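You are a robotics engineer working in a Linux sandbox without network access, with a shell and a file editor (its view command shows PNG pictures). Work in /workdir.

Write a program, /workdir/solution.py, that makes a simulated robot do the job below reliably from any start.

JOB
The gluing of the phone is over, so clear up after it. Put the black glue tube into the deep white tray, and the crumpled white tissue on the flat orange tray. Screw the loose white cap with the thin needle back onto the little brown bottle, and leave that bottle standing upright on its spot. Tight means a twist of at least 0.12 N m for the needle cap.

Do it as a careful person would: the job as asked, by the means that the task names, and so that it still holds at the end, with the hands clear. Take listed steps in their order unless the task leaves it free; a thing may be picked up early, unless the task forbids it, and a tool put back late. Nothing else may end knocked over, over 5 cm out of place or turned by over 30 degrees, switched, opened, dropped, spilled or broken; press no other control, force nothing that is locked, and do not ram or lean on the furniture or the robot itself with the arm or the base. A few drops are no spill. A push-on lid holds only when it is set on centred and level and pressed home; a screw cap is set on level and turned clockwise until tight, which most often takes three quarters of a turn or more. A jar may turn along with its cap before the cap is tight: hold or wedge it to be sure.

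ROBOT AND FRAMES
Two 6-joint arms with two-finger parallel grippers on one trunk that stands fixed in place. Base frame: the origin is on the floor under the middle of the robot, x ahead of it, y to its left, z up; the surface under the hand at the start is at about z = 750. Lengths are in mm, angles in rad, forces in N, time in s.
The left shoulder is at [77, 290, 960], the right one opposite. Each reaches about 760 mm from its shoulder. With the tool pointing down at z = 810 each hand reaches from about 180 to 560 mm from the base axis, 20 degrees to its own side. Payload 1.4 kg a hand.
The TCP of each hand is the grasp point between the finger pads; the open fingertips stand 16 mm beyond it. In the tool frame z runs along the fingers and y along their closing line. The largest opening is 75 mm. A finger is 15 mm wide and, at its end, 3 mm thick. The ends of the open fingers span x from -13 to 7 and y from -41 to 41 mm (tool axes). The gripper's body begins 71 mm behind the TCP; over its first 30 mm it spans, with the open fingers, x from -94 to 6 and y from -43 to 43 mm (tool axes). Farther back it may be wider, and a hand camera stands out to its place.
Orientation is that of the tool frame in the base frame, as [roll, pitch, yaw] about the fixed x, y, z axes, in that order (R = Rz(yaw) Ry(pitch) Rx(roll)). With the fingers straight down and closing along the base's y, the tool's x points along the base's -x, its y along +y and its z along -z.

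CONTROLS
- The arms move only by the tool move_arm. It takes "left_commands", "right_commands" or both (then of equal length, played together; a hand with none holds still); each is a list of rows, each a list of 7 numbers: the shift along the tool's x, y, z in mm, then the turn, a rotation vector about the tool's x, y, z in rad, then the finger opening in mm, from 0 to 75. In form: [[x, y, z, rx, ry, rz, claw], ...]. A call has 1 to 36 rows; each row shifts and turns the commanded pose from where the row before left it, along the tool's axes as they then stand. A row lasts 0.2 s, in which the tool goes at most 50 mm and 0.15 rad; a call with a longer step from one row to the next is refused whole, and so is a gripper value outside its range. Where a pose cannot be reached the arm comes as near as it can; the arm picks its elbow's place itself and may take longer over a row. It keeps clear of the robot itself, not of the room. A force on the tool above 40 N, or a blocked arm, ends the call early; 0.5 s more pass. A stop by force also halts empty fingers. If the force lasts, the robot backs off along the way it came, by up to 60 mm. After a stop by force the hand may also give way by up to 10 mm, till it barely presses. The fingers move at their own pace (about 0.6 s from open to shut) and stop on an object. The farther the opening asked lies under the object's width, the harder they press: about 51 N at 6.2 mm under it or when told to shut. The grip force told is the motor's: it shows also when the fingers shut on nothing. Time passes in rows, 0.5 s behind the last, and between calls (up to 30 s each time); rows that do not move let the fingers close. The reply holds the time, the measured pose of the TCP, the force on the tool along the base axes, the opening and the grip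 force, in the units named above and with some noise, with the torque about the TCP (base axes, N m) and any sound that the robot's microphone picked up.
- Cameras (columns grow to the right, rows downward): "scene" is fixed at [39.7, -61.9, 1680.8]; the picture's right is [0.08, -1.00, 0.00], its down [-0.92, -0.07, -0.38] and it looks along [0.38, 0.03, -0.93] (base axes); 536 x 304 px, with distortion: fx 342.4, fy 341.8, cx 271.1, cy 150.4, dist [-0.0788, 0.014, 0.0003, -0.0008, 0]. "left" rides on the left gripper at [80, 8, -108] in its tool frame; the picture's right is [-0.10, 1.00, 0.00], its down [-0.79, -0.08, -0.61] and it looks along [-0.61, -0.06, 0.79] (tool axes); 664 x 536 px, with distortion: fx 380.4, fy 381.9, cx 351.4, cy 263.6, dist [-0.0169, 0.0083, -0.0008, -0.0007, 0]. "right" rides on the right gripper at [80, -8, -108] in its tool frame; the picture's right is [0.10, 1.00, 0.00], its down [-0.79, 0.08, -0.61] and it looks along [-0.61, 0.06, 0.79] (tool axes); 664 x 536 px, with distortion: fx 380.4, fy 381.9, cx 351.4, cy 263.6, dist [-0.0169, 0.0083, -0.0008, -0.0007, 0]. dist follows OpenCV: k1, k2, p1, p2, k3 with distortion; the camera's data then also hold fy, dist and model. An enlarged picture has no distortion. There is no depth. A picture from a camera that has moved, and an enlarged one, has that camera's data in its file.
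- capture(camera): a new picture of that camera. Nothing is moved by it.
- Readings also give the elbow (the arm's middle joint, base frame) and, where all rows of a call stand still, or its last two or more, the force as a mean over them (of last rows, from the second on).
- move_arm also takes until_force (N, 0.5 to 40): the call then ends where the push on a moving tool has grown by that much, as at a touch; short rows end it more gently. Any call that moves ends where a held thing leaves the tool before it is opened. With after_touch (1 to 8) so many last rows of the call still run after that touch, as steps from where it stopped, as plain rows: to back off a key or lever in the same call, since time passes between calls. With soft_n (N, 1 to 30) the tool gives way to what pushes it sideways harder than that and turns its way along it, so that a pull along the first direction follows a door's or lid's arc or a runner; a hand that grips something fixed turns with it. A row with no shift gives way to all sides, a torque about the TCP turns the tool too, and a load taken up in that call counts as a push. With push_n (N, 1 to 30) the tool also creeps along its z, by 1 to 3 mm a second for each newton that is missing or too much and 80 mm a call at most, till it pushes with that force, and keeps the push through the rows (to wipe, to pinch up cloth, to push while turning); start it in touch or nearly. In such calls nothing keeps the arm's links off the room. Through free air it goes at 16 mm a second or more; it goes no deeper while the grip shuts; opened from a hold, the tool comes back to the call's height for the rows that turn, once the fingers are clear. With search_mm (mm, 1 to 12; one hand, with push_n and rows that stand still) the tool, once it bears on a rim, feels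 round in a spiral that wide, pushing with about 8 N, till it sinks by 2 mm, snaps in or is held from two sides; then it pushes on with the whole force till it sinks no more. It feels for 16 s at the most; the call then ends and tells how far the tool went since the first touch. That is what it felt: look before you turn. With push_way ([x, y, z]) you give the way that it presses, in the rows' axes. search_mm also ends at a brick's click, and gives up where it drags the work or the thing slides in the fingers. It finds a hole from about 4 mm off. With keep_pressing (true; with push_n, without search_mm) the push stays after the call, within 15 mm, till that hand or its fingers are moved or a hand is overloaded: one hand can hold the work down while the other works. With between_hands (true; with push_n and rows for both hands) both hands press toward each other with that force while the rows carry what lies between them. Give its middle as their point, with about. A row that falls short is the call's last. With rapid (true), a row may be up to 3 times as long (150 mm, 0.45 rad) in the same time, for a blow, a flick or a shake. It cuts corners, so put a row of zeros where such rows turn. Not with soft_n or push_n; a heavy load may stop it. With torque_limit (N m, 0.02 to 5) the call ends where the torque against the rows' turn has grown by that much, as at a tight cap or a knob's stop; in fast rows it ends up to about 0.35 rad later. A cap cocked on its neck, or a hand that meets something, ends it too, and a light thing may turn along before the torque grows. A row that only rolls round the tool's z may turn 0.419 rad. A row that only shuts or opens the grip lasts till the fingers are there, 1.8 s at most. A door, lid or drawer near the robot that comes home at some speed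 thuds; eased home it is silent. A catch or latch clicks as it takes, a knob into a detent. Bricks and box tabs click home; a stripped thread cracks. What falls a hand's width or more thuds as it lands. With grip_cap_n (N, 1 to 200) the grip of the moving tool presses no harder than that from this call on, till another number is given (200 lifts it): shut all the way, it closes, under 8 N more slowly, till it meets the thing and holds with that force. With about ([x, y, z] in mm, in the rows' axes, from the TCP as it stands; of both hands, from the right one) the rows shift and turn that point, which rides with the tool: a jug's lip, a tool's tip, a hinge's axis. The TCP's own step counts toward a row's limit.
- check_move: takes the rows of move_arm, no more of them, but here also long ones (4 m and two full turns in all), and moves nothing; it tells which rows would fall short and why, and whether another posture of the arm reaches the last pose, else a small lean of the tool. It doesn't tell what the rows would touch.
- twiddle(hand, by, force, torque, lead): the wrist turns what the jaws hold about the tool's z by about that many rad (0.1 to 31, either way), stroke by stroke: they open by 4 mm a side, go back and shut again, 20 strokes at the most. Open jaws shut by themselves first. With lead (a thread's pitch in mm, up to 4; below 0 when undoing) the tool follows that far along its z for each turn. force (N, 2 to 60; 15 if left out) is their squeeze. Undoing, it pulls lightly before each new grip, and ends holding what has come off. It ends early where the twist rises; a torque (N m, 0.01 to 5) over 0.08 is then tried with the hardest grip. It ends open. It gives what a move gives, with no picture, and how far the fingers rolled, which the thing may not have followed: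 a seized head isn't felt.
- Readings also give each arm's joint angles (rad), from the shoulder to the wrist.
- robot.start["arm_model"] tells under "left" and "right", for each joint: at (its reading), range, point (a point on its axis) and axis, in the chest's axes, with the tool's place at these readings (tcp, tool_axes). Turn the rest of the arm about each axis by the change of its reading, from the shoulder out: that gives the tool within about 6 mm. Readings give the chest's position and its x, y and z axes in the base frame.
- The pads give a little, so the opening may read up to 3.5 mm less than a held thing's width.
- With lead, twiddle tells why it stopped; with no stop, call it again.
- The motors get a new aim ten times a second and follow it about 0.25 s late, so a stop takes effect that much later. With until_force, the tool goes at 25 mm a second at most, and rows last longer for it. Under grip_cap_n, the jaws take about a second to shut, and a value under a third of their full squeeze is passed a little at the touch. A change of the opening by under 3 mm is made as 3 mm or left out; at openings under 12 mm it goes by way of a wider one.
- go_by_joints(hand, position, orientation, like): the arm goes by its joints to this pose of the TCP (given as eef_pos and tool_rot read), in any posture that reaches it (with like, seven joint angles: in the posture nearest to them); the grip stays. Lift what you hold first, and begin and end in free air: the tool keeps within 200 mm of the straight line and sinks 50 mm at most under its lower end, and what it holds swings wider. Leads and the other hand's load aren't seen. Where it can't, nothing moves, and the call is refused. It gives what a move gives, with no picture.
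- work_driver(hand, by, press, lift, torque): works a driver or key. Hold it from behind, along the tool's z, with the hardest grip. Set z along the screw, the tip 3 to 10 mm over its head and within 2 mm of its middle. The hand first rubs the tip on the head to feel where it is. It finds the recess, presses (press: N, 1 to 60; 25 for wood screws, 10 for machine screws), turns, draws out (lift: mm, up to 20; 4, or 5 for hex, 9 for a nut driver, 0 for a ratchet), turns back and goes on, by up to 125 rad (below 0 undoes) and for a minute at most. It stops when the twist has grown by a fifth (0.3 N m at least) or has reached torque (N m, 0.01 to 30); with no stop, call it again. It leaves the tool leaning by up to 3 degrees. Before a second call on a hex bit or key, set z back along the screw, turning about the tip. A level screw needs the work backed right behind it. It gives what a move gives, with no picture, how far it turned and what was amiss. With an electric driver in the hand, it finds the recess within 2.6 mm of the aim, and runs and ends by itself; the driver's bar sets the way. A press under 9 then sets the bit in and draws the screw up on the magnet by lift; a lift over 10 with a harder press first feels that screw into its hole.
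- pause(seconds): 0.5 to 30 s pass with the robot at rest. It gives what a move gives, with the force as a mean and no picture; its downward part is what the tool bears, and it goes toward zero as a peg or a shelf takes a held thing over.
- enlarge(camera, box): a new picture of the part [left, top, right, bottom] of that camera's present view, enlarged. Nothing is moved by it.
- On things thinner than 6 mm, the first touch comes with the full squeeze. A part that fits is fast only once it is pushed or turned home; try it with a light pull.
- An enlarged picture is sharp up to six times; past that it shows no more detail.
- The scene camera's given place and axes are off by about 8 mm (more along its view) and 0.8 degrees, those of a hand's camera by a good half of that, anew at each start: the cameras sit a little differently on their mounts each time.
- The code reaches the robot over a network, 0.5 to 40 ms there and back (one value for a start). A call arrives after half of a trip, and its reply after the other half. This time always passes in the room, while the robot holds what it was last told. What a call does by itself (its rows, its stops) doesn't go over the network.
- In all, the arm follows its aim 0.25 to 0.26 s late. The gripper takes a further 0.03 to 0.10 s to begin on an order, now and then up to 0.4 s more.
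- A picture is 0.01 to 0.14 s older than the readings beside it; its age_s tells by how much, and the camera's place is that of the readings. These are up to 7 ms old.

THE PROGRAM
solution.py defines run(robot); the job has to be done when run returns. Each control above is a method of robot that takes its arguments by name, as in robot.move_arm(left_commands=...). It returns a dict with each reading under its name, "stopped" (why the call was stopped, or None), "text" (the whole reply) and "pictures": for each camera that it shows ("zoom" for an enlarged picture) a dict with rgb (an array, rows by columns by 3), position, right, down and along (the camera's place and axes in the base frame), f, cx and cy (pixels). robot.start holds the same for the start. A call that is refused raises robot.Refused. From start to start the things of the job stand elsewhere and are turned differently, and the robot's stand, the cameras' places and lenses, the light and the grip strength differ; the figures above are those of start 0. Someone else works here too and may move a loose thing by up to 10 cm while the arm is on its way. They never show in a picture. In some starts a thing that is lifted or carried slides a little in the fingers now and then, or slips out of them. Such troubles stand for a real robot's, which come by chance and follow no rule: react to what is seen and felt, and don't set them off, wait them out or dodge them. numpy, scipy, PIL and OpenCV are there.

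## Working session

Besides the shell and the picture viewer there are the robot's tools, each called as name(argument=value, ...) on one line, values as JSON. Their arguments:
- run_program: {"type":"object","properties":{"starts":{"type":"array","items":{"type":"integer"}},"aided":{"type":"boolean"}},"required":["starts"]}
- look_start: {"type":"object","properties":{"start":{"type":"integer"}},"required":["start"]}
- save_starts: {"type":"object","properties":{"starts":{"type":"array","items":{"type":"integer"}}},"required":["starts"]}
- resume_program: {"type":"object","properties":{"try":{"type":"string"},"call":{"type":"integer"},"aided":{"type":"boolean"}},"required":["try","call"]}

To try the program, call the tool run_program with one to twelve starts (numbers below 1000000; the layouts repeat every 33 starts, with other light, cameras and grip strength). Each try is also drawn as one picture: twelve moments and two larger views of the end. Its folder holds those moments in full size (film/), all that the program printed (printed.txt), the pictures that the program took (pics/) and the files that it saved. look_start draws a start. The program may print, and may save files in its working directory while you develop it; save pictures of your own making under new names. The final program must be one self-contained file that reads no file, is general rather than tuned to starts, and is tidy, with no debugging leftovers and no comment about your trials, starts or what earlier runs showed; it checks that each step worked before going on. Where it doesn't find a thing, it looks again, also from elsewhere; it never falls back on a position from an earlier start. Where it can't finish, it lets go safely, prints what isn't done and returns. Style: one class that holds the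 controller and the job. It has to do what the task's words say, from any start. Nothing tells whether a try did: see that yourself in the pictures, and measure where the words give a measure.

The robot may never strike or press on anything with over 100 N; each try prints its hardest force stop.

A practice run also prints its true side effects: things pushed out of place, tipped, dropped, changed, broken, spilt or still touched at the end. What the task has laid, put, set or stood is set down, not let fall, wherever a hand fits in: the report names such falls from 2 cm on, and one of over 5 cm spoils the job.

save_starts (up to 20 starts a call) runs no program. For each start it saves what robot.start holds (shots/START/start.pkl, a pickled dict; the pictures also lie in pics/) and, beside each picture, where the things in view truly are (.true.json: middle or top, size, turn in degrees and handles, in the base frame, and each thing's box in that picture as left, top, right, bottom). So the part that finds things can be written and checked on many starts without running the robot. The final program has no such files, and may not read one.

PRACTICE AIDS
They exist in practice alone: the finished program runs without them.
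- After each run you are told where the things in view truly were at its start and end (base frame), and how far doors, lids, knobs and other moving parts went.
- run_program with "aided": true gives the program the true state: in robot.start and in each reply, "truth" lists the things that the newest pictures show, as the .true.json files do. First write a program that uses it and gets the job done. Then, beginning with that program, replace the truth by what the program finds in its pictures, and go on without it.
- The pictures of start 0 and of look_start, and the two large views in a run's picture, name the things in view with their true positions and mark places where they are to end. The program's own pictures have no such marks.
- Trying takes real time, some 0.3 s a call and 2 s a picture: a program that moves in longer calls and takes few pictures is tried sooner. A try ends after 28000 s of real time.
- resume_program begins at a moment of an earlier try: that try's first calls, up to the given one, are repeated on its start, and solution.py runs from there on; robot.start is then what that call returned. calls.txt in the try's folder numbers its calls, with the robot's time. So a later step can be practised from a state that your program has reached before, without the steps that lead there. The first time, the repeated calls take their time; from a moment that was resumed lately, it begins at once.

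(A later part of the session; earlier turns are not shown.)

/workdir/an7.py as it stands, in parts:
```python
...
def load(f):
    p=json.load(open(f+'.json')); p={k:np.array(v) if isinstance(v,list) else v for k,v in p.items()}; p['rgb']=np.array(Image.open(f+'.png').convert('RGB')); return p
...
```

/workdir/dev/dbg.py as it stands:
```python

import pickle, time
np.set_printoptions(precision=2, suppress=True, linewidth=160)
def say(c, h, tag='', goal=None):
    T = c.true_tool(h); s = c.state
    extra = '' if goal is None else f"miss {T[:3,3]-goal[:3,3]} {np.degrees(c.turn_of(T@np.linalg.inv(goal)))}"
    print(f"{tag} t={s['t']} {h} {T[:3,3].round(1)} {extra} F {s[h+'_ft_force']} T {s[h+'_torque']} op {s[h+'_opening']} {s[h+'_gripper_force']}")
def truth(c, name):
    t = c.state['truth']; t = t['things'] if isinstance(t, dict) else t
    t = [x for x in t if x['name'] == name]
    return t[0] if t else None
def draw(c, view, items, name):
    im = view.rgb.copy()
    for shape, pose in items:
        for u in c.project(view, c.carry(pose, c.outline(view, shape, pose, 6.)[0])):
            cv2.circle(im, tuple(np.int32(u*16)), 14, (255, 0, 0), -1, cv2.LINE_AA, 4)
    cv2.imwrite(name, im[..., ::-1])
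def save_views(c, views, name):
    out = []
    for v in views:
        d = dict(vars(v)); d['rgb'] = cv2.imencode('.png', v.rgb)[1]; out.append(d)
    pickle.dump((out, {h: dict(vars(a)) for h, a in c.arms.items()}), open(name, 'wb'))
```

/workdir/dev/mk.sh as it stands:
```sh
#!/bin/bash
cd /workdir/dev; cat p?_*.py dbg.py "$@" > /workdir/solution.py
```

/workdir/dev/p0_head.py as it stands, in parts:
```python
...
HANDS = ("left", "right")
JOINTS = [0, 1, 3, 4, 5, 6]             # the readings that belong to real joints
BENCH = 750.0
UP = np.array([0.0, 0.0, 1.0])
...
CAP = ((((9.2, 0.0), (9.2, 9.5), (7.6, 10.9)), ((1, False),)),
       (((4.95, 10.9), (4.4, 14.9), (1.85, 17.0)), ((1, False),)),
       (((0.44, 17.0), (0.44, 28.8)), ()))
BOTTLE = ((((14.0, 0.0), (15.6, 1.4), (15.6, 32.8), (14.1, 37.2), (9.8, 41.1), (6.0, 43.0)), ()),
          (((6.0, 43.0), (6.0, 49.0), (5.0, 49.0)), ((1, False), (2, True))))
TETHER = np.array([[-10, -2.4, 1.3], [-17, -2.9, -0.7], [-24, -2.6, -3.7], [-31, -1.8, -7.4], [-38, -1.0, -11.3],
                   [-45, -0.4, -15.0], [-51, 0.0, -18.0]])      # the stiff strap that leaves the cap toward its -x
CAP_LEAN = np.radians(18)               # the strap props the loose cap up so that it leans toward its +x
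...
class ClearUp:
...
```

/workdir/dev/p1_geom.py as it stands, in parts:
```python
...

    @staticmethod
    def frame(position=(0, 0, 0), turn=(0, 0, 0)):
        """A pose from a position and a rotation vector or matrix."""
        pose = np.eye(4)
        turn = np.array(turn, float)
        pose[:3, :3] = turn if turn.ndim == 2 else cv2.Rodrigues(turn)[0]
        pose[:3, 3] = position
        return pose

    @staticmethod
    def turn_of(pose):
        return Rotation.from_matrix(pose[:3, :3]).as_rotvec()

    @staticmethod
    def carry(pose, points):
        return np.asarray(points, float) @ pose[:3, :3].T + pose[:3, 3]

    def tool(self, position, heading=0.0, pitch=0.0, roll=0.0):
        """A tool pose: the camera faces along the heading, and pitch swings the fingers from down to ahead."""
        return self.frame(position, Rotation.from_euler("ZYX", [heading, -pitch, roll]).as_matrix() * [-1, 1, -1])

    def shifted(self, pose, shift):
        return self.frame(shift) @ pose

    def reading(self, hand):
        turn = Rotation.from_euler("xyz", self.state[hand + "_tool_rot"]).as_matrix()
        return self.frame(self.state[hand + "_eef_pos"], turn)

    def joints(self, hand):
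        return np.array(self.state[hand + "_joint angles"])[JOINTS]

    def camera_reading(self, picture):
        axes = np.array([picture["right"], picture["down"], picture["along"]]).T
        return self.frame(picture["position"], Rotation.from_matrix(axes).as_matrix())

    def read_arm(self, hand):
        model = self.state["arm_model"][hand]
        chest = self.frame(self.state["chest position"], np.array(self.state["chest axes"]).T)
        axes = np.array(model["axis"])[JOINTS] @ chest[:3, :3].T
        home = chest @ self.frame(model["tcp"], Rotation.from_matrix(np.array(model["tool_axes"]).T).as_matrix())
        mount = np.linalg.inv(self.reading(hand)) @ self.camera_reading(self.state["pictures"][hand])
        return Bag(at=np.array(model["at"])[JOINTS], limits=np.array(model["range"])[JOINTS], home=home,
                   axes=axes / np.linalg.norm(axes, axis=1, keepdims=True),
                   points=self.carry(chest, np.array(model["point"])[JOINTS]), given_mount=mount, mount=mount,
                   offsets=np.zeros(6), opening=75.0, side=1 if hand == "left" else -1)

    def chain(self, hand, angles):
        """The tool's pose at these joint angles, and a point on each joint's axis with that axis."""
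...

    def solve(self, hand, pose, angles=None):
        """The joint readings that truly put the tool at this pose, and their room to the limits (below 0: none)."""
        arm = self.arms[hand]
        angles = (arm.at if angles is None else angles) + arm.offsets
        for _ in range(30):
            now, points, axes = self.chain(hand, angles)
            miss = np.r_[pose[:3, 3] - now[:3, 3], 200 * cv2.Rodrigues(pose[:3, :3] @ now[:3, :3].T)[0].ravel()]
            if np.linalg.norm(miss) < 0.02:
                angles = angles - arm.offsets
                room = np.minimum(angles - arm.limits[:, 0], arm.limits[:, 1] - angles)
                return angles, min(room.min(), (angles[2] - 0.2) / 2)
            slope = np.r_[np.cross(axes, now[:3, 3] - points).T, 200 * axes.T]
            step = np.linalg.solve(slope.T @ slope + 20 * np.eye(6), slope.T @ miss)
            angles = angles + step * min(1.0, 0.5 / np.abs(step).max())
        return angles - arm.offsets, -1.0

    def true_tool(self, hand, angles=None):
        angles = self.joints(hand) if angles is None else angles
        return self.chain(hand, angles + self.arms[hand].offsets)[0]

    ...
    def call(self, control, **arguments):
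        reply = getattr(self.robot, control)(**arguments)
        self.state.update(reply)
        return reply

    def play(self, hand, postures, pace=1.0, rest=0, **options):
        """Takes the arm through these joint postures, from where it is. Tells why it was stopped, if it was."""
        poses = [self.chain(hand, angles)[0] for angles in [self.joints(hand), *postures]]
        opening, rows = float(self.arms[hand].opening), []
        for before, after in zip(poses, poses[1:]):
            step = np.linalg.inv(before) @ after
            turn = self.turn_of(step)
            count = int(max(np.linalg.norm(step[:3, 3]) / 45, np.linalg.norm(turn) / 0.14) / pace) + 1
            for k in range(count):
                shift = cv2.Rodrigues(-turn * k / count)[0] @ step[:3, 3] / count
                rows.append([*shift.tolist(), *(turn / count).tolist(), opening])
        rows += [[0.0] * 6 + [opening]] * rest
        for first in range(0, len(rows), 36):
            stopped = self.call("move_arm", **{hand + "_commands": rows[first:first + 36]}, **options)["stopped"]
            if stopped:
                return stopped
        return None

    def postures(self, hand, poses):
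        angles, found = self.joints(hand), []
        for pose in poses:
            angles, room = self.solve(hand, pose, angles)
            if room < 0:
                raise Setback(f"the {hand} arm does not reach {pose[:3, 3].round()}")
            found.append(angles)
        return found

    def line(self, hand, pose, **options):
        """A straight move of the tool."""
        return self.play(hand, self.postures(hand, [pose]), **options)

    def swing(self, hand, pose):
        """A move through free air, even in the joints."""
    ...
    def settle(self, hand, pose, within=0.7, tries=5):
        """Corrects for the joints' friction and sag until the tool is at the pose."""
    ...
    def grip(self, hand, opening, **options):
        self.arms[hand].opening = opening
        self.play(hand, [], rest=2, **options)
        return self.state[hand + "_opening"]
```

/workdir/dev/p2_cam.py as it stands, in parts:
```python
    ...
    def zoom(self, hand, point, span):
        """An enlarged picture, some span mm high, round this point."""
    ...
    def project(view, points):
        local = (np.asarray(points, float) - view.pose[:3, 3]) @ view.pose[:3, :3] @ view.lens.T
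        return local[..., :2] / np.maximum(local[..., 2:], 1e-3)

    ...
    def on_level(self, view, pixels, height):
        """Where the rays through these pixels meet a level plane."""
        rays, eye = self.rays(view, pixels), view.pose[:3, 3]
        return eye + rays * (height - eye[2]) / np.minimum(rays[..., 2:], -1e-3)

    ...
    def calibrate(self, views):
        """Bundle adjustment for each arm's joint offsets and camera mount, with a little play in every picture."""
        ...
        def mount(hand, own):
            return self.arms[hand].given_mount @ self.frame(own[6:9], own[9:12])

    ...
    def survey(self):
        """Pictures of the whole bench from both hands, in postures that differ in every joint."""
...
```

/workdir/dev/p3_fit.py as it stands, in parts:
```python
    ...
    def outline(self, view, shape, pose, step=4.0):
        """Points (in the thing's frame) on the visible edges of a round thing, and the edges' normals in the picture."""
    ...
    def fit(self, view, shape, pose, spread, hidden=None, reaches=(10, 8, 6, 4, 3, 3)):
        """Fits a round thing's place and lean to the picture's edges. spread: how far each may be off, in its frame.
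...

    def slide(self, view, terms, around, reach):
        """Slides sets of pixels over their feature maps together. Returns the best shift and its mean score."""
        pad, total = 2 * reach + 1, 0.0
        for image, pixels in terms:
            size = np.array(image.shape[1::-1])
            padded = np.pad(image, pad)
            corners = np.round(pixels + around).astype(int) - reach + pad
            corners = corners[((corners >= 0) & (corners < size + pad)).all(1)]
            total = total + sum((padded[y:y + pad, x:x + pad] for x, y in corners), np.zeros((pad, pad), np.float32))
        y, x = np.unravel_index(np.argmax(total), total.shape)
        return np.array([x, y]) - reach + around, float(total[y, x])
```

run_program(starts=[0])

```text
start 0: the program ran to its end; ended at 100 s after 81 calls; force stops 0; side effects: none; picture: runs/007_start0/film.png
truly, at the start (base frame, mm): black glue tube middle [321.0, 116.0, 760.0], turned -154.0 degrees; white tray top [521.0, 33.0, 753.0], turned 90.0 degrees; crumpled tissue middle [262.0, 240.0, 758.0]; silicone parts tray middle [238.0, -104.0, 755.0], turned 30.0 degrees; needle bottle middle [347.0, -251.0, 774.0], turned 59.0 degrees; cap of the black glue tube middle [270.0, 146.0, 766.0], turned -154.0 degrees; lid middle [538.0, -173.0, 860.0], turned -90.0 degrees; power supply plug middle [455.0, 225.0, 783.0], turned 90.0 degrees; alcohol pad tin middle [455.0, -255.0, 757.0], turned 90.0 degrees; needle cap middle [345.0, -63.0, 763.0], turned 93.0 degrees; lid middle [340.0, 320.0, 782.0], turned 90.0 degrees; alcohol bottle middle [538.0, -173.0, 806.0], turned -90.0 degrees; lid middle [552.0, -114.0, 831.0], turned -90.0 degrees; cleaning sponge middle [450.0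, -350.0, 761.0]; solder paste jar middle [340.0, 320.0, 767.0], turned 90.0 degrees; big plastic cup middle [550.0, -239.0, 785.0], turned 90.0 degrees
truly, at the end (base frame, mm): black glue tube middle [321.0, 116.0, 760.0], turned -154.0 degrees; white tray top [521.0, 33.0, 753.0], turned 90.0 degrees; crumpled tissue middle [262.0, 240.0, 758.0]; silicone parts tray middle [238.0, -104.0, 755.0], turned 30.0 degrees; needle bottle middle [301.0, -189.0, 774.0], turned 64.0 degrees; needle cap middle [345.0, -63.0, 763.0], turned 93.0 degrees; lid middle [340.0, 320.0, 782.0], turned 90.0 degrees; lid middle [538.0, -173.0, 860.0], turned -90.0 degrees; lid middle [552.0, -114.0, 831.0], turned -90.0 degrees; lid middle [340.0, 380.0, 782.0], turned 90.0 degrees; alcohol bottle middle [538.0, -173.0, 806.0], turned -90.0 degrees; flux bottle middle [552.0, -114.0, 791.0], turned -90.0 degrees; alcohol pad tin middle [455.0, -255.0, 757.0], turned 90.0 degrees; solder paste jar middle [340.0, 320.0, 767.0], turned 90.0 degrees; solder mask jar middle [340.0, 380.0, 767.0], turned 90.0 degrees; lid middle [340.0, 440.0, 782.0], turned 90.0 degrees
truly, parts that move: focus knob turns from -150 (shut) to 150 (open) degrees: -0.8 at the start, -0.8 to -0.8 on the way, -0.8 at the end
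0.1
swing t=81.2 right [ 339.1 -167.   863.5] miss [ 1.71 -1.64 -6.49] [-0.81  0.31  0.11] F [4.0, 3.1, 0.4] T [-0.02, 0.02, -0.07] op 74.9 0.0
  fix t=82.1 right [ 337.8 -165.4  869.3] miss [ 0.38 -0.04 -0.67] [-0.03 -0.19  0.15] F [3.2, 1.3, 0.3] T [-0.01, -0.09, 0.01] op 74.9 0.1
  fix t=83.0 right [ 335.5 -166.1  869.5] miss [-1.97 -0.81 -0.52] [0.02 0.48 0.07] F [1.1, 1.3, -1.3] T [-0.03, -0.08, -0.02] op 74.9 0.2
  fix t=83.9 right [ 335.5 -166.1  869.5] miss [-1.97 -0.81 -0.52] [0.02 0.48 0.07] F [-0.2, 0.2, -0.8] T [-0.03, -0.02, -0.06] op 74.9 0.1
  down t=85.2 right [ 342.1 -162.6  857.8] miss [4.69 2.74 7.81] [ 0.86 -1.14 -0.1 ] F [0.1, -0.1, 1.1] T [-0.01, 0.04, 0.02] op 74.9 0.0
  side t=86.3 right [ 337.7 -165.5  849.1] miss [-0.69  0.88 -0.89] [-0.12 -0.1  -0.03] F [0.7, -0.1, 1.7] T [0.05, 0.04, 0.03] op 74.9 0.1
swing t=87.5 right [ 366.2 -246.4  865. ] miss [ 0.26 -1.95 -4.95] [-0.67  0.36 -0.2 ] F [1.0, 0.5, 0.0] T [-0.05, -0.09, -0.09] op 74.9 0.0
  fix t=88.4 right [ 365.  -245.4  869.4] miss [-0.97 -0.93 -0.57] [-0.07  0.12  0.  ] F [2.9, 0.8, 1.1] T [-0.06, -0.02, -0.01] op 74.9 0.0
  fix t=89.3 right [ 364.2 -244.6  869.7] miss [-1.75 -0.15 -0.33] [-0.1   0.28  0.17] F [0.5, 0.6, -1.0] T [-0.04, -0.03, -0.05] op 74.9 0.1
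  fix t=90.2 right [ 364.2 -244.9  869.7] miss [-1.71 -0.43 -0.34] [0.01 0.31 0.08] F [-0.6, -0.4, -0.4] T [-0.05, -0.01, 0.02] op 74.9 0.1
  down t=91.5 right [ 370.2 -243.1  857. ] miss [4.28 1.42 6.96] [ 0.27 -0.99  0.19] F [-0.2, -0.2, 1.4] T [-0.03, 0.03, 0.02] op 74.9 0.1
  side t=92.4 right [ 367.7 -244.1  850.5] miss [0.73 1.39 0.54] [ 0.13 -0.13 -0.09] F [-0.3, 0.3, 1.0] T [-0.03, 0.02, 0.05] op 74.9 0.0
swing t=95.0 right [336.7 -93.2 867.2] miss [-2.83 -0.84 -2.83] [0.33 0.3  0.12] F [-6.0, -4.0, -1.4] T [0.07, -0.01, 0.06] op 74.9 0.1
  fix t=95.9 right [339.8 -91.9 870.4] miss [0.2  0.38 0.4 ] [0.39 0.2  0.  ] F [-4.0, -3.0, -1.3] T [0.06, -0.03, 0.01] op 74.9 0.1
  fix t=96.8 right [339.5 -93.1 870.1] miss [-0.06 -0.77  0.12] [-0.24  0.16 -0.22] F [-2.7, -1.9, 0.4] T [0.01, 0.06, 0.05] op 74.9 0.2
  fix t=97.7 right [339.8 -92.7 870.1] miss [ 0.25 -0.36  0.11] [-0.12  0.1  -0.22] F [-1.1, -0.5, 0.0] T [-0.04, 0.05, 0.01] op 74.9 0.1
  down t=99.0 right [342.1 -90.9 852.4] miss [2.57 1.42 2.36] [ 0.21 -0.7  -0.06] F [-0.9, -0.4, 1.6] T [0.0, 0.07, 0.01] op 74.9 0.1
  side t=100.0 right [340.9 -93.3 849.6] miss [ 0.3   0.02 -0.37] [-0.06 -0.16  0.06] F [-0.7, -0.6, 0.7] T [0.01, 0.01, -0.03] op 74.9 0.0
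```

```bash
cd /workdir; head -5 runs/007_start0/printed.txt; cat > dev/e5.py <<'EOF'
def run(robot):
    c = ClearUp(robot); h='right'; log=[]
    rng=np.random.default_rng(1)
    cmd=c.joints(h)
    def go(q,pace=1.,rest=1):
        nonlocal cmd
        real=c.joints; q0=c.joints(h)
        c.joints=lambda h:cmd
        c.play(h,np.linspace(cmd,q,int(np.abs(q-cmd).max()/.1)+2)[1:],pace=pace,rest=rest); c.joints=real
        log.append((cmd,q,q0,c.joints(h),c.solve(h,c.reading(h),q)[0],c.state[h+'_ft_force'],c.state[h+'_torque'])); cmd=q
    for k in range(6):
        goal=c.tool([rng.uniform(280,420),rng.uniform(-250,-50),880],rng.uniform(-.5,1.),rng.uniform(-.0,.4))
        go(c.solve(h,goal)[0])
        for i in range(3): go(cmd+rng.choice([-1,1],6)*.04,pace=.3)
        s=rng.choice([-1,1],6)
        for i in range(7): go(cmd+s*.005,pace=.3)
        go(cmd,rest=5)
    pickle.dump(log,open('fr.pkl','wb'))
EOF
dev/mk.sh e5.py
```

```text
cpu 4.255504677999999
[-0.66  0.48  1.83 -0.4  -0.43  0.35] [  78.61    6.91 -106.  ]
[ 0.22  1.04  1.24 -0.73 -0.   -2.18] [  79.77   -9.04 -109.67]
swing t=73.2 right [362.4 -62.8 876.4] miss [ 1.03 -2.94  6.42] [ 0.39 -0.18  0.17] F [-3.0, -3.0, 0.4] T [0.0, 0.12, 0.07] op 74.9 0.1
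  fix t=74.2 right [362.5 -59.8 870.7] miss [1.1  0.06 0.71] [ 0.06 -0.36 -0.06] F [-1.9, -1.6, 0.4] T [0.02, 0.1, 0.05] op 74.9 0.2
```

run_program(starts=[1,2], aided=true)

```text
start 1: the program ran to its end; ended at 86 s after 72 calls; force stops 0; side effects: none; picture: runs/008_start1/film.png
truly, at the start (base frame, mm): black glue tube middle [321.0, 116.0, 760.0], turned -154.0 degrees; white tray top [521.0, 33.0, 753.0], turned 90.0 degrees; crumpled tissue middle [262.0, 240.0, 758.0]; silicone parts tray middle [214.0, -76.0, 755.0], turned 171.0 degrees; needle bottle middle [343.0, -160.0, 774.0], turned 62.0 degrees; cap of the black glue tube middle [270.0, 146.0, 766.0], turned -154.0 degrees; needle cap middle [345.0, -63.0, 763.0], turned 93.0 degrees; power supply plug middle [455.0, 225.0, 783.0], turned 90.0 degrees; lid middle [538.0, -173.0, 860.0], turned -90.0 degrees; lid middle [340.0, 320.0, 782.0], turned 90.0 degrees; alcohol pad tin middle [455.0, -255.0, 757.0], turned 90.0 degrees; solder paste jar middle [340.0, 320.0, 767.0], turned 90.0 degrees; lid middle [552.0, -114.0, 831.0], turned -90.0 degrees; alcohol bottle middle [538.0, -173.0, 806.0], turned -90.0 degrees; power supply mains cord middle [481.0, 271.0, 763.0]; white tray middle [521.0, 33.0, 766.0], turned 90.0 degrees
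truly, at the end (base frame, mm): black glue tube middle [321.0, 116.0, 760.0], turned -154.0 degrees; white tray top [521.0, 33.0, 753.0], turned 90.0 degrees; crumpled tissue middle [262.0, 240.0, 758.0]; silicone parts tray middle [214.0, -76.0, 755.0], turned 171.0 degrees; needle bottle middle [317.0, -231.0, 774.0], turned 63.0 degrees; lid middle [538.0, -173.0, 860.0], turned -90.0 degrees; alcohol pad tin middle [455.0, -255.0, 757.0], turned 90.0 degrees; alcohol bottle middle [538.0, -173.0, 806.0], turned -90.0 degrees; big plastic cup middle [550.0, -239.0, 785.0], turned 90.0 degrees; lid middle [552.0, -114.0, 831.0], turned -90.0 degrees; cleaning sponge middle [450.0, -350.0, 761.0]; small plastic cup middle [548.0, -300.0, 770.0], turned 90.0 degrees; flux bottle middle [552.0, -114.0, 791.0], turned -90.0 degrees; cap of the black glue tube middle [270.0, 146.0, 766.0], turned -154.0 degrees; needle cap middle [345.0, -63.0, 763.0], turned 93.0 degrees; desolder wick reel middle [608.0, -200.0, 766.0], turned 100.0 degrees

start 2: the program ran to its end; ended at 85 s after 72 calls; force stops 0; side effects: none; picture: runs/008_start2/film.png
truly, at the start (base frame, mm): black glue tube middle [321.0, 66.0, 760.0], turned -154.0 degrees; white tray top [521.0, -17.0, 753.0], turned 90.0 degrees; crumpled tissue middle [262.0, 190.0, 758.0]; silicone parts tray middle [246.0, -201.0, 755.0], turned -117.0 degrees; needle bottle middle [398.0, -204.0, 774.0], turned -90.0 degrees; lid middle [340.0, 390.0, 782.0], turned 90.0 degrees; lid middle [538.0, -223.0, 860.0], turned -90.0 degrees; lid middle [340.0, 330.0, 782.0], turned 90.0 degrees; tip cleaner jar middle [340.0, 390.0, 767.0], turned 90.0 degrees; solder mask jar middle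 [340.0, 330.0, 767.0], turned 90.0 degrees; needle cap middle [345.0, -113.0, 763.0], turned 93.0 degrees; lid middle [340.0, 270.0, 782.0], turned 90.0 degrees; lid middle [552.0, -164.0, 831.0], turned -90.0 degrees; alcohol pad tin middle [455.0, -305.0, 757.0], turned 90.0 degrees; alcohol bottle middle [538.0, -223.0, 806.0], turned -90.0 degrees; solder station plug middle [470.0, 455.0, 783.0], turned 90.0 degrees
truly, at the end (base frame, mm): black glue tube middle [321.0, 66.0, 760.0], turned -154.0 degrees; white tray top [521.0, -17.0, 753.0], turned 90.0 degrees; crumpled tissue middle [262.0, 190.0, 758.0]; silicone parts tray middle [246.0, -201.0, 755.0], turned -117.0 degrees; needle bottle middle [398.0, -204.0, 774.0], turned -90.0 degrees; lid middle [538.0, -223.0, 860.0], turned -90.0 degrees; alcohol bottle middle [538.0, -223.0, 806.0], turned -90.0 degrees; alcohol pad tin middle [455.0, -305.0, 757.0], turned 90.0 degrees; lid middle [552.0, -164.0, 831.0], turned -90.0 degrees; flux bottle middle [552.0, -164.0, 791.0], turned -90.0 degrees; big plastic cup middle [550.0, -289.0, 785.0], turned 90.0 degrees; needle cap middle [345.0, -113.0, 763.0], turned 93.0 degrees; lid middle [340.0, 390.0, 782.0], turned 90.0 degrees; small plastic cup middle [548.0, -350.0, 770.0], turned 90.0 degrees; lid middle [340.0, 330.0, 782.0], turned 90.0 degrees; cleaning sponge middle [450.0, -400.0, 761.0]
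```

```bash
cd /workdir; cat > an9.py <<'EOF'
import pickle,numpy as np,cv2
im=np.full((900,1500,3),255,np.uint8)
for s in(1,2):
    L=pickle.load(open(f'runs/008_start{s}/fr.pkl','rb'))
    for j in range(6):
        y0=75+150*j; cv2.line(im,(0,y0),(1500,y0),(200,200,200),1)
        for k in(-20,20): cv2.line(im,(0,y0+k*2),(1500,y0+k*2),(230,230,230),1)
        for i,l in enumerate(L):
            e=(l[1]-l[3])[j]*1000; dq=(l[3]-l[2])[j]*1000; x=10+i*10+(s-1)*750
            col=(0,0,255) if dq>1.5 else (255,0,0) if dq<-1.5 else (0,0,0)
            cv2.circle(im,(x,int(y0-e*2)),4 if i%12==0 else 3,col,-1 if i%12 else 1)
    E=np.array([l[1]-l[3] for l in L])*1000; D=np.array([l[3]-l[2] for l in L])*1000; big=np.array([i%12 in(1,2,3) for i in range(len(L))])
    for j in range(6): print(s,j,*['%.1f+-%.1f'%(E[m,j].mean(),E[m,j].std()) for m in(big&(D[:,j]>2),big&(D[:,j]<-2),~big&(D[:,j]>2),~big&(D[:,j]<-2))])
    print('read-fk',np.std([l[4]-l[3] for l in L],0)*1000)
cv2.imwrite('pics/a.png',im)
EOF
python3 an9.py
```

```text
1 0 2.9+-3.2 -2.8+-2.5 2.5+-2.2 -2.8+-1.9
1 1 12.7+-3.1 -7.3+-3.2 10.1+-3.1 -7.5+-8.6
1 2 4.0+-4.6 -12.0+-4.2 4.8+-4.8 -8.8+-5.0
1 3 6.9+-3.1 -3.8+-4.1 4.3+-4.5 -1.2+-6.2
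1 4 6.9+-2.6 -5.6+-3.4 4.3+-2.8 -3.8+-2.7
1 5 5.7+-3.9 -5.1+-2.9 5.5+-2.2 -5.3+-2.4
read-fk [0.67327641 0.90566848 1.06586664 1.23488497 0.89505961 0.81882106]
2 0 2.8+-2.1 -2.5+-2.3 3.8+-1.4 -4.3+-2.1
2 1 9.5+-2.7 -10.9+-2.5 7.8+-4.1 -9.2+-2.0
2 2 2.0+-3.7 -10.7+-3.0 1.9+-4.6 -8.0+-7.0
2 3 6.1+-3.3 -4.2+-3.2 3.3+-3.5 -3.8+-4.3
2 4 6.8+-1.6 -6.0+-1.6 3.7+-3.9 -4.5+-2.2
2 5 5.6+-2.3 -4.1+-2.7 3.3+-2.3 -5.5+-3.0
read-fk [0.65664    0.72216579 0.98074747 1.24505509 0.92577057 0.88231593]
```

View /workdir/pics/a.png

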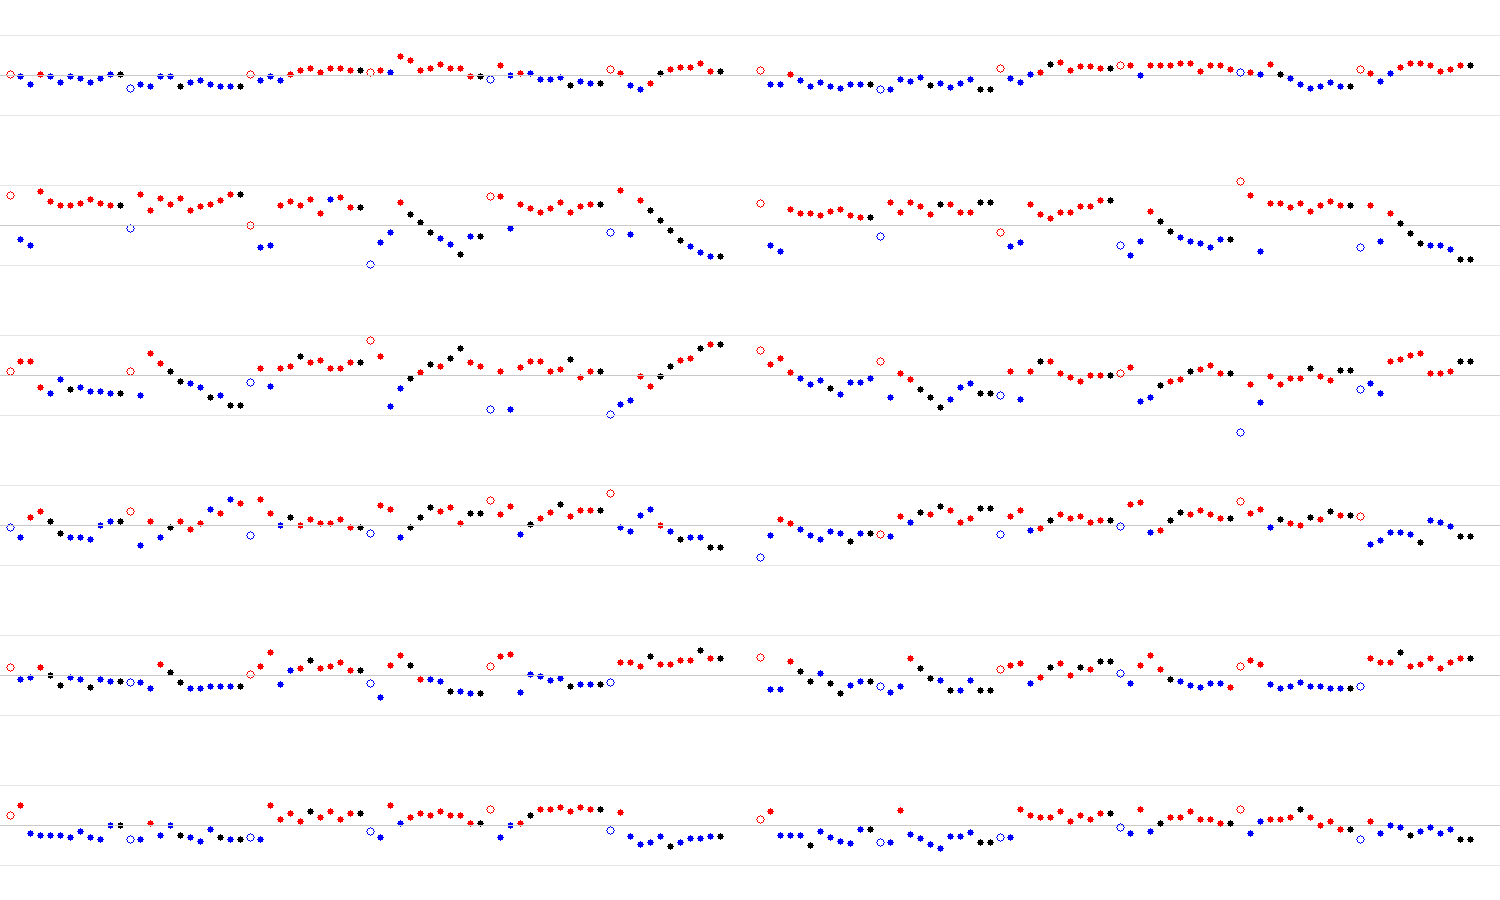

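```bash
cd /workdir; python3 - <<'EOF'
import re
p='dev/p1_geom.py'; s=open(p).read()
s=s.replace('''    def joints(self, hand):
        return np.array(self.state[hand + "_joint angles"])[JOINTS]
''','''    def joints(self, hand):
        """The joint readings, made finer by the tool's pose, which is read more steadily."""
        return self.invert(hand, self.reading(hand), np.array(self.state[hand + "_joint angles"])[JOINTS])[0]
''')
a=s.index('    def solve('); b=s.index('    def true_tool')
s=s[:a]+'''    def invert(self, hand, pose, angles):
        for _ in range(30):
            now, points, axes = self.chain(hand, angles)
            miss = np.r_[pose[:3, 3] - now[:3, 3], 200 * cv2.Rodrigues(pose[:3, :3] @ now[:3, :3].T)[0].ravel()]
            if np.linalg.norm(miss) < 0.02:
                return angles, True
            slope = np.r_[np.cross(axes, now[:3, 3] - points).T, 200 * axes.T]
            step = np.linalg.solve(slope.T @ slope + 20 * np.eye(6), slope.T @ miss)
            angles = angles + step * min(1.0, 0.5 / np.abs(step).max())
        return angles, False

    def solve(self, hand, pose, angles=None):
        """The joint readings that truly put the tool at this pose, and their room to the limits (below 0: none)."""
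        arm = self.arms[hand]
        angles, solved = self.invert(hand, pose, (arm.at if angles is None else angles) + arm.offsets)
        angles = angles - arm.offsets
        room = min((angles - arm.limits[:, 0]).min(), (arm.limits[:, 1] - angles).min(), (angles[2] - 0.2) / 2)
        return angles, room if solved else -1.0

'''+s[b:]
a=s.index('    def play('); b=s.index('    def postures')
s=s[:a]+'''    def play(self, hand, postures, pace=1.0, rest=0, **options):
        """Takes the arm through these joint postures, from where it is. Tells why it was stopped, if it was.

        Friction keeps each joint behind its command, so the command leads it in the way that it is to go.
        """
        arm, angles = self.arms[hand], self.joints(hand)
        lead, aims = arm.lead, [angles + arm.lead]
        for before, after in zip([angles, *postures], postures):
            way = np.sign(after - before) * (np.abs(after - before) > 0.001)
            lead = np.where(way * lead < 0.6 * FRICTION * way ** 2, way * FRICTION, lead)
            aims.append(after + lead)
        poses, rows = [self.chain(hand, aim)[0] for aim in aims], []
        for before, after in zip(poses, poses[1:]):
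            step = np.linalg.inv(before) @ after
            turn = self.turn_of(step)
            count = int(max(np.linalg.norm(step[:3, 3]) / 45, np.linalg.norm(turn) / 0.14) / pace) + 1
            for k in range(count):
                shift = cv2.Rodrigues(-turn * k / count)[0] @ step[:3, 3] / count
                rows.append([*shift.tolist(), *(turn / count).tolist(), float(arm.opening)])
        rows += [[0.0] * 6 + [float(arm.opening)]] * rest
        stopped = None
        while rows and not stopped:
            stopped = self.call("move_arm", **{hand + "_commands": rows[:36]}, **options)["stopped"]
            rows = rows[36:]
        arm.lead = np.clip(aims[-1] - self.joints(hand), -2 * FRICTION, 2 * FRICTION) * (not stopped)
        return stopped

'''+s[b:]
s=s.replace("offsets=np.zeros(6), opening","offsets=np.zeros(6), lead=np.zeros(6), opening")
open(p,'w').write(s)
p='dev/p0_head.py'; s=open(p).read()
s=s.replace('BENCH = 750.0','FRICTION = np.array([3, 8.5, 6.5, 4, 4.5, 4.5]) * 1e-3      # how far each joint trails its command, in rad\nBENCH = 750.0')
open(p,'w').write(s)
p='dev/p3_fit.py'; s=open(p).read()
a=s.index('    def slide(')
s=s[:a]+'''    @staticmethod
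    def slide(terms, reach):
        """Slides sets of pixels over their feature maps together. Returns the best shift and the sum of their means."""
        side = 2 * reach + 1
        total = np.zeros((side, side), np.float32)
        for image, pixels in terms:
            padded = np.pad(image, side)
            corners = np.round(pixels).astype(int) + reach + 1
            for x, y in corners[((corners >= 0) & (corners <= np.array(image.shape[::-1]) + side)).all(1)]:
                total += padded[y:y + side, x:x + side] / len(pixels)
        y, x = np.unravel_index(np.argmax(total), total.shape)
        return np.array([x, y]) - reach, float(total[y, x])

    def scale(self, view, point):
        """Pixels to the millimetre at this point."""
        return view.lens[0, 0] / ((point - view.pose[:3, 3]) @ view.pose[:3, 2])

    @staticmethod
    def shrunk(view, factor):
        small = Bag(**vars(view))
        small.rgb = cv2.resize(view.rgb, None, fx=factor, fy=factor, interpolation=cv2.INTER_AREA)
        small.lens = np.array([[factor, 0, factor / 2 - 0.5], [0, factor, factor / 2 - 0.5], [0, 0, 1]]) @ view.lens
        return small

    def edge_terms(self, view, shape, pose, maps):
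        """An outline's pixels, sorted to the maps of edges that run their way."""
        points, normals = self.outline(view, shape, pose, 2.5)
        pixels = self.project(view, self.carry(pose, points))
        bins = np.round(np.arctan2(normals[:, 1], normals[:, 0]) / np.pi * len(maps)).astype(int) % len(maps)
        return [(image * np.float32(np.mean(bins == k)), pixels[bins == k]) for k, image in enumerate(maps) if (bins == k).any()]

    def edge_maps(self, view, full):
        """For six directions, how clear an edge lies across it, from 0 to 1 at this contrast a pixel."""
        tones = self.tones(view, 0.8)
        right, down = cv2.Sobel(tones, -1, 1, 0) / 8, cv2.Sobel(tones, -1, 0, 1) / 8
        slopes = [np.linalg.norm(right * np.cos(a) + down * np.sin(a), axis=2) for a in np.arange(6, dtype=np.float32) * np.pi / 6]
        clear = [np.clip((slopes[k] - slopes[k - 3]) / full, -0.5, 1).astype(np.float32) for k in range(6)]
        return [cv2.GaussianBlur(cv2.dilate(image, np.ones((2, 2))), (0, 0), 0.8) for image in clear]

    def cap_maps(self, view, scale):
        """Where the picture is like the needle (thin and dark) and like the strap (thin and bluer than around)."""
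        tones = self.tones(view, 0.6)
        grey, blue = tones.mean(2), cv2.GaussianBlur(tones[..., 2] + tones[..., 1] - 2 * tones[..., 0], (0, 0), max(0.5 * scale, 0.8))

        def disc(width):
            return cv2.getStructuringElement(cv2.MORPH_ELLIPSE, (2 * int(width * scale / 2) + 3,) * 2)

        needle = np.clip(cv2.morphologyEx(grey, cv2.MORPH_BLACKHAT, disc(2.0)) / 0.4, 0, 1)
        strap = np.clip(cv2.morphologyEx(blue, cv2.MORPH_TOPHAT, disc(6.0)) / 0.2, 0, 1)
        return cv2.dilate(needle, np.ones((2, 2))), cv2.GaussianBlur(cv2.dilate(strap, disc(2.0)), (0, 0), scale)

    def resting_cap(self, place, heading):
        turn = Rotation.from_euler("ZY", [heading, CAP_LEAN]).as_matrix()
        return self.frame([place[0], place[1], BENCH + CAP[0][0][0][0] * np.sin(CAP_LEAN)], turn)

    def slid(self, view, pose, shift):
        """The pose, moved at its height so that it shows this many pixels farther on."""
        moved = pose.copy()
        moved[:3, 3] = self.on_level(view, self.project(view, pose[:3, 3]) + shift, pose[2, 3])
        return moved

    def find_cap(self, view, guess, reach, headings):
        """The loose cap in an enlarged picture, within reach mm of the guess and leaning along one of the headings."""
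        small = self.shrunk(view, min(1.0, 2.5 / self.scale(view, guess)))
        scale = self.scale(small, guess)
        edges, (needle, strap) = self.edge_maps(small, 0.04), self.cap_maps(small, scale)
        best = (-1.0, None)
        for heading in headings:
            pose = self.resting_cap(guess, heading)
            for span in (reach, 4):
                terms = self.edge_terms(small, CAP, pose, edges)
                terms += [(needle, self.project(small, self.carry(pose, np.outer(np.linspace(18, 28, 8), UP)))),
                          (strap, self.project(small, self.carry(pose, TETHER)))]
                shift, score = self.slide(terms, int(span * scale))
                pose = self.slid(small, pose, shift)
            best = max(best, (score, pose), key=lambda found: found[0])
        pose, share = self.fit(view, CAP, best[1], [4, 4, 4, 0.12, 0.08])
        return pose, share, best[0]

    def find_bottle(self, view, guess, reach, hidden=None):
        """The upright bottle in an enlarged picture, within reach mm of the guess."""
        small = self.shrunk(view, min(1.0, 2.0 / self.scale(view, guess)))
        scale, pose, tones = self.scale(small, guess), self.frame(guess), self.tones(small)
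        edges = self.edge_maps(small, 0.06)
        brown = tones[..., 0] - tones[..., 2]
        brown = np.clip((brown - np.median(brown)) / 0.15, 0, 1)
        for span in (reach, 4):
            body = self.project(small, self.carry(pose, [[x, y, z] for x in (-8, 8) for y in (-8, 8) for z in (5, 15, 25, 35)]))
            shift, score = self.slide(self.edge_terms(small, BOTTLE, pose, edges) + [(brown, body)], int(span * scale))
            pose = self.slid(small, pose, shift)
        pose, share = self.fit(view, BOTTLE, pose, [4, 4, 4, 0.03, 0.03], hidden)
        return pose, share, score

'''
open(p,'w').write(s)
EOF
cat >> dev/dbg.py <<'EOF'
def cal(c, name):
    views = c.survey(); c.calibrate(views); save_views(c, views, name)
    for h in HANDS: print(np.degrees(c.arms[h].offsets), c.arms[h].mount[:3,3])
    return views
def load_cal(c, path):
    for h, a in pickle.load(open(path, 'rb'))[1].items():
        for k in ('offsets', 'mount', 'free', 'given_mount'): setattr(c.arms[h], k, a[k])
        c.arms[h].opening = c.state[h+'_opening']
def lean(T):
    return 'lean %.1f toward %.0f' % (np.degrees(np.arccos(abs(T[2,2]))), np.degrees(np.arctan2(T[1,2], T[0,2])))
FLIP = np.diag([-1., 1, -1, 1])
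EOF
cat > dev/e6.py <<'EOF'
def run(robot):
    c = ClearUp(robot); h='right'
    cal(c,'survey.pkl')
    cap=c.resting_cap([354,-43],np.radians(50))
    held=c.frame([.5,0,19])@FLIP
    c.arms[h].opening=45
    c.swing(h,c.tool([330,-70,880],np.radians(50),0))
    for back in (55,28,10):
        goal=cap@np.linalg.inv(held)@c.frame([0,0,-back])
        c.line(h,goal,pace=.5,rest=1); say(c,h,'pre',goal); c.settle(h,goal); say(c,h,'pre',goal)
        v=c.zoom(h,cap[:3,3]+[-5,-5,8],75); head=np.arctan2(cap[1,2],cap[0,2])
        p,share,score=c.find_cap(v,cap[:3,3],15,head+np.radians([-10,0,10])); print('cap',p[:3,3],lean(p),share,score); draw(c,v,[(CAP,p)],f'cap{back}.png')
        cap=c.resting_cap(p[:3,3],np.arctan2(p[1,2],p[0,2])); cap[2,3]=p[2,3]
    goal=cap@np.linalg.inv(held); c.line(h,goal,pace=.2,rest=1); say(c,h,'at',goal); c.settle(h,goal); say(c,h,'at',goal)
    v=c.zoom(h,cap[:3,3]+[0,0,8],55); p,share=c.fit(v,CAP,cap,[3,3,3,.05,.05]); draw(c,v,[(CAP,p)],'cap0.png'); q=np.linalg.inv(v.tool)@p; print(q[:3,3],q[:3,2],share)
    c.grip(h,24); c.grip(h,0,grip_cap_n=20); say(c,h,'shut',goal)
    c.line(h,c.shifted(goal,[0,0,40]),pace=.3); c.swing(h,c.tool([345,-100,850],np.radians(50),0)); say(c,h,'up')
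    T=c.true_tool(h); v=c.zoom(h,c.carry(T,[0,0,8]),55); p,share=c.fit(v,CAP,T@held,[3,1,3,.03,.1]); draw(c,v,[(CAP,p)],'held.png'); q=np.linalg.inv(v.tool)@p; print(q[:3,3],q[:3,2],share)
    c.state.update(robot.capture(camera='scene')); b=np.array(truth(c,'needle bottle')['centre'])*[1,1,0]+[0,0,750]
    for z in (90,60,45):
        c.swing(h,c.tool(b+[0,0,49+19+z-30],np.radians(60),0)); c.state.update(robot.capture(camera='right')); b=np.array(truth(c,'needle bottle')['centre'])*[1,1,0]+[0,0,750]
        v=c.zoom(h,b+[0,0,35],90); p,share,score=c.find_bottle(v,b,15); print('bottle',b,p[:3,3],lean(p),share,score); draw(c,v,[(BOTTLE,p)],f'bot{z}.png')
EOF
dev/mk.sh e6.py
```

```text
(no output)
```

run_program(starts=[0], aided=true)

```text
start 0: the program crashed; ended at 73 s after 58 calls; force stops 0; side effects: none; picture: runs/009_start0/film.png
truly, at the start (base frame, mm): black glue tube middle [321.0, 116.0, 760.0], turned -154.0 degrees; white tray top [521.0, 33.0, 753.0], turned 90.0 degrees; crumpled tissue middle [262.0, 240.0, 758.0]; silicone parts tray middle [238.0, -104.0, 755.0], turned 30.0 degrees; needle bottle middle [347.0, -251.0, 774.0], turned 59.0 degrees; cap of the black glue tube middle [270.0, 146.0, 766.0], turned -154.0 degrees; lid middle [538.0, -173.0, 860.0], turned -90.0 degrees; power supply plug middle [455.0, 225.0, 783.0], turned 90.0 degrees; alcohol pad tin middle [455.0, -255.0, 757.0], turned 90.0 degrees; needle cap middle [345.0, -63.0, 763.0], turned 93.0 degrees; lid middle [340.0, 320.0, 782.0], turned 90.0 degrees; alcohol bottle middle [538.0, -173.0, 806.0], turned -90.0 degrees; lid middle [552.0, -114.0, 831.0], turned -90.0 degrees; cleaning sponge middle [450.0, -350.0, 761.0]; solder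 paste jar middle [340.0, 320.0, 767.0], turned 90.0 degrees; big plastic cup middle [550.0, -239.0, 785.0], turned 90.0 degrees
truly, at the end (base frame, mm): black glue tube middle [321.0, 116.0, 760.0], turned -154.0 degrees; white tray top [521.0, 33.0, 753.0], turned 90.0 degrees; crumpled tissue middle [262.0, 240.0, 758.0]; silicone parts tray middle [238.0, -104.0, 755.0], turned 30.0 degrees; needle cap middle [345.0, -63.0, 763.0], turned 93.0 degrees; lid middle [340.0, 320.0, 782.0], turned 90.0 degrees; lid middle [340.0, 380.0, 782.0], turned 90.0 degrees; solder paste jar middle [340.0, 320.0, 767.0], turned 90.0 degrees; lid middle [552.0, -114.0, 831.0], turned -90.0 degrees; lid middle [538.0, -173.0, 860.0], turned -90.0 degrees; solder mask jar middle [340.0, 380.0, 767.0], turned 90.0 degrees; lid middle [340.0, 440.0, 782.0], turned 90.0 degrees; flux bottle middle [552.0, -114.0, 791.0], turned -90.0 degrees; alcohol bottle middle [538.0, -173.0, 806.0], turned -90.0 degrees; white tray middle [521.0, 33.0, 766.0], turned 90.0 degrees; tip cleaner jar middle [340.0, 440.0, 767.0], turned 90.0 degrees
truly, parts that move: focus knob turns from -150 (shut) to 150 (open) degrees: -0.8 at the start, -0.8 to -0.8 on the way, -0.8 at the end
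[-0.5   0.78  1.62 -0.29 -0.55  0.32] [  78.22    6.78 -106.04]
[ 0.07  0.9   1.77 -0.93 -0.12 -2.05] [  79.64   -9.54 -109.53]
Traceback (most recent call last):
  File "solution.py", line 604, in run
    c.line(h,goal,pace=.5,rest=1); say(c,h,'pre',goal); c.settle(h,goal); say(c,h,'pre',goal)
    ~~~~~~^^^^^^^^^^^^^^^^^^^^^^^
  File "solution.py", line 168, in line
    return self.play(hand, self.postures(hand, [pose]), **options)
                           ~~~~~~~~~~~~~^^^^^^^^^^^^^^
  File "solution.py", line 162, in postures
    raise Setback(f"the {hand} arm does not reach {pose[:3, 3].round()}")
<run_path>.Setback: the right arm does not reach [369. -25. 823.]
```

```bash
cd /workdir; tail -3 runs/009_start0/calls.txt; python3 - <<'EOF'
p='dev/e6.py'; s=open(p).read()
s=s.replace("cal(c,'survey.pkl')","load_cal(c,'/workdir/runs/009_start0/survey.pkl')")
s=s.replace("held=c.frame([.5,0,19])@FLIP","held=c.frame([0,0,14])@c.frame([0,0,0],[0,np.radians(5),0])@c.frame([0,0,5])@FLIP; held[0,3]+=.5")
s=s.replace("goal=cap@np.linalg.inv(held)@c.frame([0,0,-back])","goal=c.shifted(cap@np.linalg.inv(held),[0,0,back]); print(c.solve(h,goal))")
s=s.replace("(55,28,10)","(50,28,10)")
open(p,'w').write(s)
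EOF
dev/mk.sh e6.py
```

```text
56 65.2 s capture
57 67.2 s move_arm
58 73.3 s move_arm
```

resume_program(try="runs/009_start0", call=58, aided=true)

```text
start 0: the program crashed; ended at 73 s after 0 calls; force stops 0; side effects: none; picture: runs/010_start0/film.png
truly, at the start (base frame, mm): black glue tube middle [321.0, 116.0, 760.0], turned -154.0 degrees; white tray top [521.0, 33.0, 753.0], turned 90.0 degrees; crumpled tissue middle [262.0, 240.0, 758.0]; silicone parts tray middle [238.0, -104.0, 755.0], turned 30.0 degrees; needle bottle middle [347.0, -251.0, 774.0], turned 59.0 degrees; cap of the black glue tube middle [270.0, 146.0, 766.0], turned -154.0 degrees; lid middle [538.0, -173.0, 860.0], turned -90.0 degrees; power supply plug middle [455.0, 225.0, 783.0], turned 90.0 degrees; alcohol pad tin middle [455.0, -255.0, 757.0], turned 90.0 degrees; needle cap middle [345.0, -63.0, 763.0], turned 93.0 degrees; lid middle [340.0, 320.0, 782.0], turned 90.0 degrees; alcohol bottle middle [538.0, -173.0, 806.0], turned -90.0 degrees; lid middle [552.0, -114.0, 831.0], turned -90.0 degrees; cleaning sponge middle [450.0, -350.0, 761.0]; solder paste jar middle [340.0, 320.0, 767.0], turned 90.0 degrees; big plastic cup middle [550.0, -239.0, 785.0], turned 90.0 degrees
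truly, at the end (base frame, mm): black glue tube middle [321.0, 116.0, 760.0], turned -154.0 degrees; white tray top [521.0, 33.0, 753.0], turned 90.0 degrees; crumpled tissue middle [262.0, 240.0, 758.0]; silicone parts tray middle [238.0, -104.0, 755.0], turned 30.0 degrees; needle cap middle [345.0, -63.0, 763.0], turned 93.0 degrees; lid middle [340.0, 320.0, 782.0], turned 90.0 degrees; lid middle [340.0, 380.0, 782.0], turned 90.0 degrees; solder paste jar middle [340.0, 320.0, 767.0], turned 90.0 degrees; lid middle [552.0, -114.0, 831.0], turned -90.0 degrees; lid middle [538.0, -173.0, 860.0], turned -90.0 degrees; solder mask jar middle [340.0, 380.0, 767.0], turned 90.0 degrees; lid middle [340.0, 440.0, 782.0], turned 90.0 degrees; flux bottle middle [552.0, -114.0, 791.0], turned -90.0 degrees; alcohol bottle middle [538.0, -173.0, 806.0], turned -90.0 degrees; white tray middle [521.0, 33.0, 766.0], turned 90.0 degrees; tip cleaner jar middle [340.0, 440.0, 767.0], turned 90.0 degrees
truly, parts that move: focus knob turns from -150 (shut) to 150 (open) degrees: -0.8 at the start, -0.8 to -0.8 on the way, -0.8 at the end
Traceback (most recent call last):
  File "solution.py", line 596, in run
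    c = ClearUp(robot); h='right'
  File "solution.py", line 39, in __init__
    self.arms = {hand: self.read_arm(hand) for hand in HANDS}
                       ~~~~~~~~~~~~~^^^^^^
  File "solution.py", line 84, in read_arm
    mount = np.linalg.inv(self.reading(hand)) @ self.camera_reading(self.state["pictures"][hand])
                                                                    ~~~~~~~~~~~~~~~~~~~~~~^^^^^^
KeyError: 'left'
```

```bash
cd /workdir; cat >> dev/dbg.py <<'EOF'
def resumed(robot, start, path):
    now = dict(robot.start); robot.start = pickle.load(open(f'/workdir/shots/{start}/start.pkl', 'rb'))
    c = ClearUp(robot); c.state.update(now); load_cal(c, '/workdir/' + path)
    for h in HANDS:
        if c.state[h+'_gripper_force'] > 3: c.arms[h].opening = 0
    return c
EOF
python3 - <<'EOF'
p='dev/e6.py'; s=open(p).read()
s=s.replace("c = ClearUp(robot); h='right'","h='right'").replace("load_cal(c,'/workdir/runs/009_start0/survey.pkl')","c=resumed(robot,0,'runs/009_start0/survey.pkl')")
open(p,'w').write(s)
EOF
dev/mk.sh e6.py
```

```text
(no output)
```

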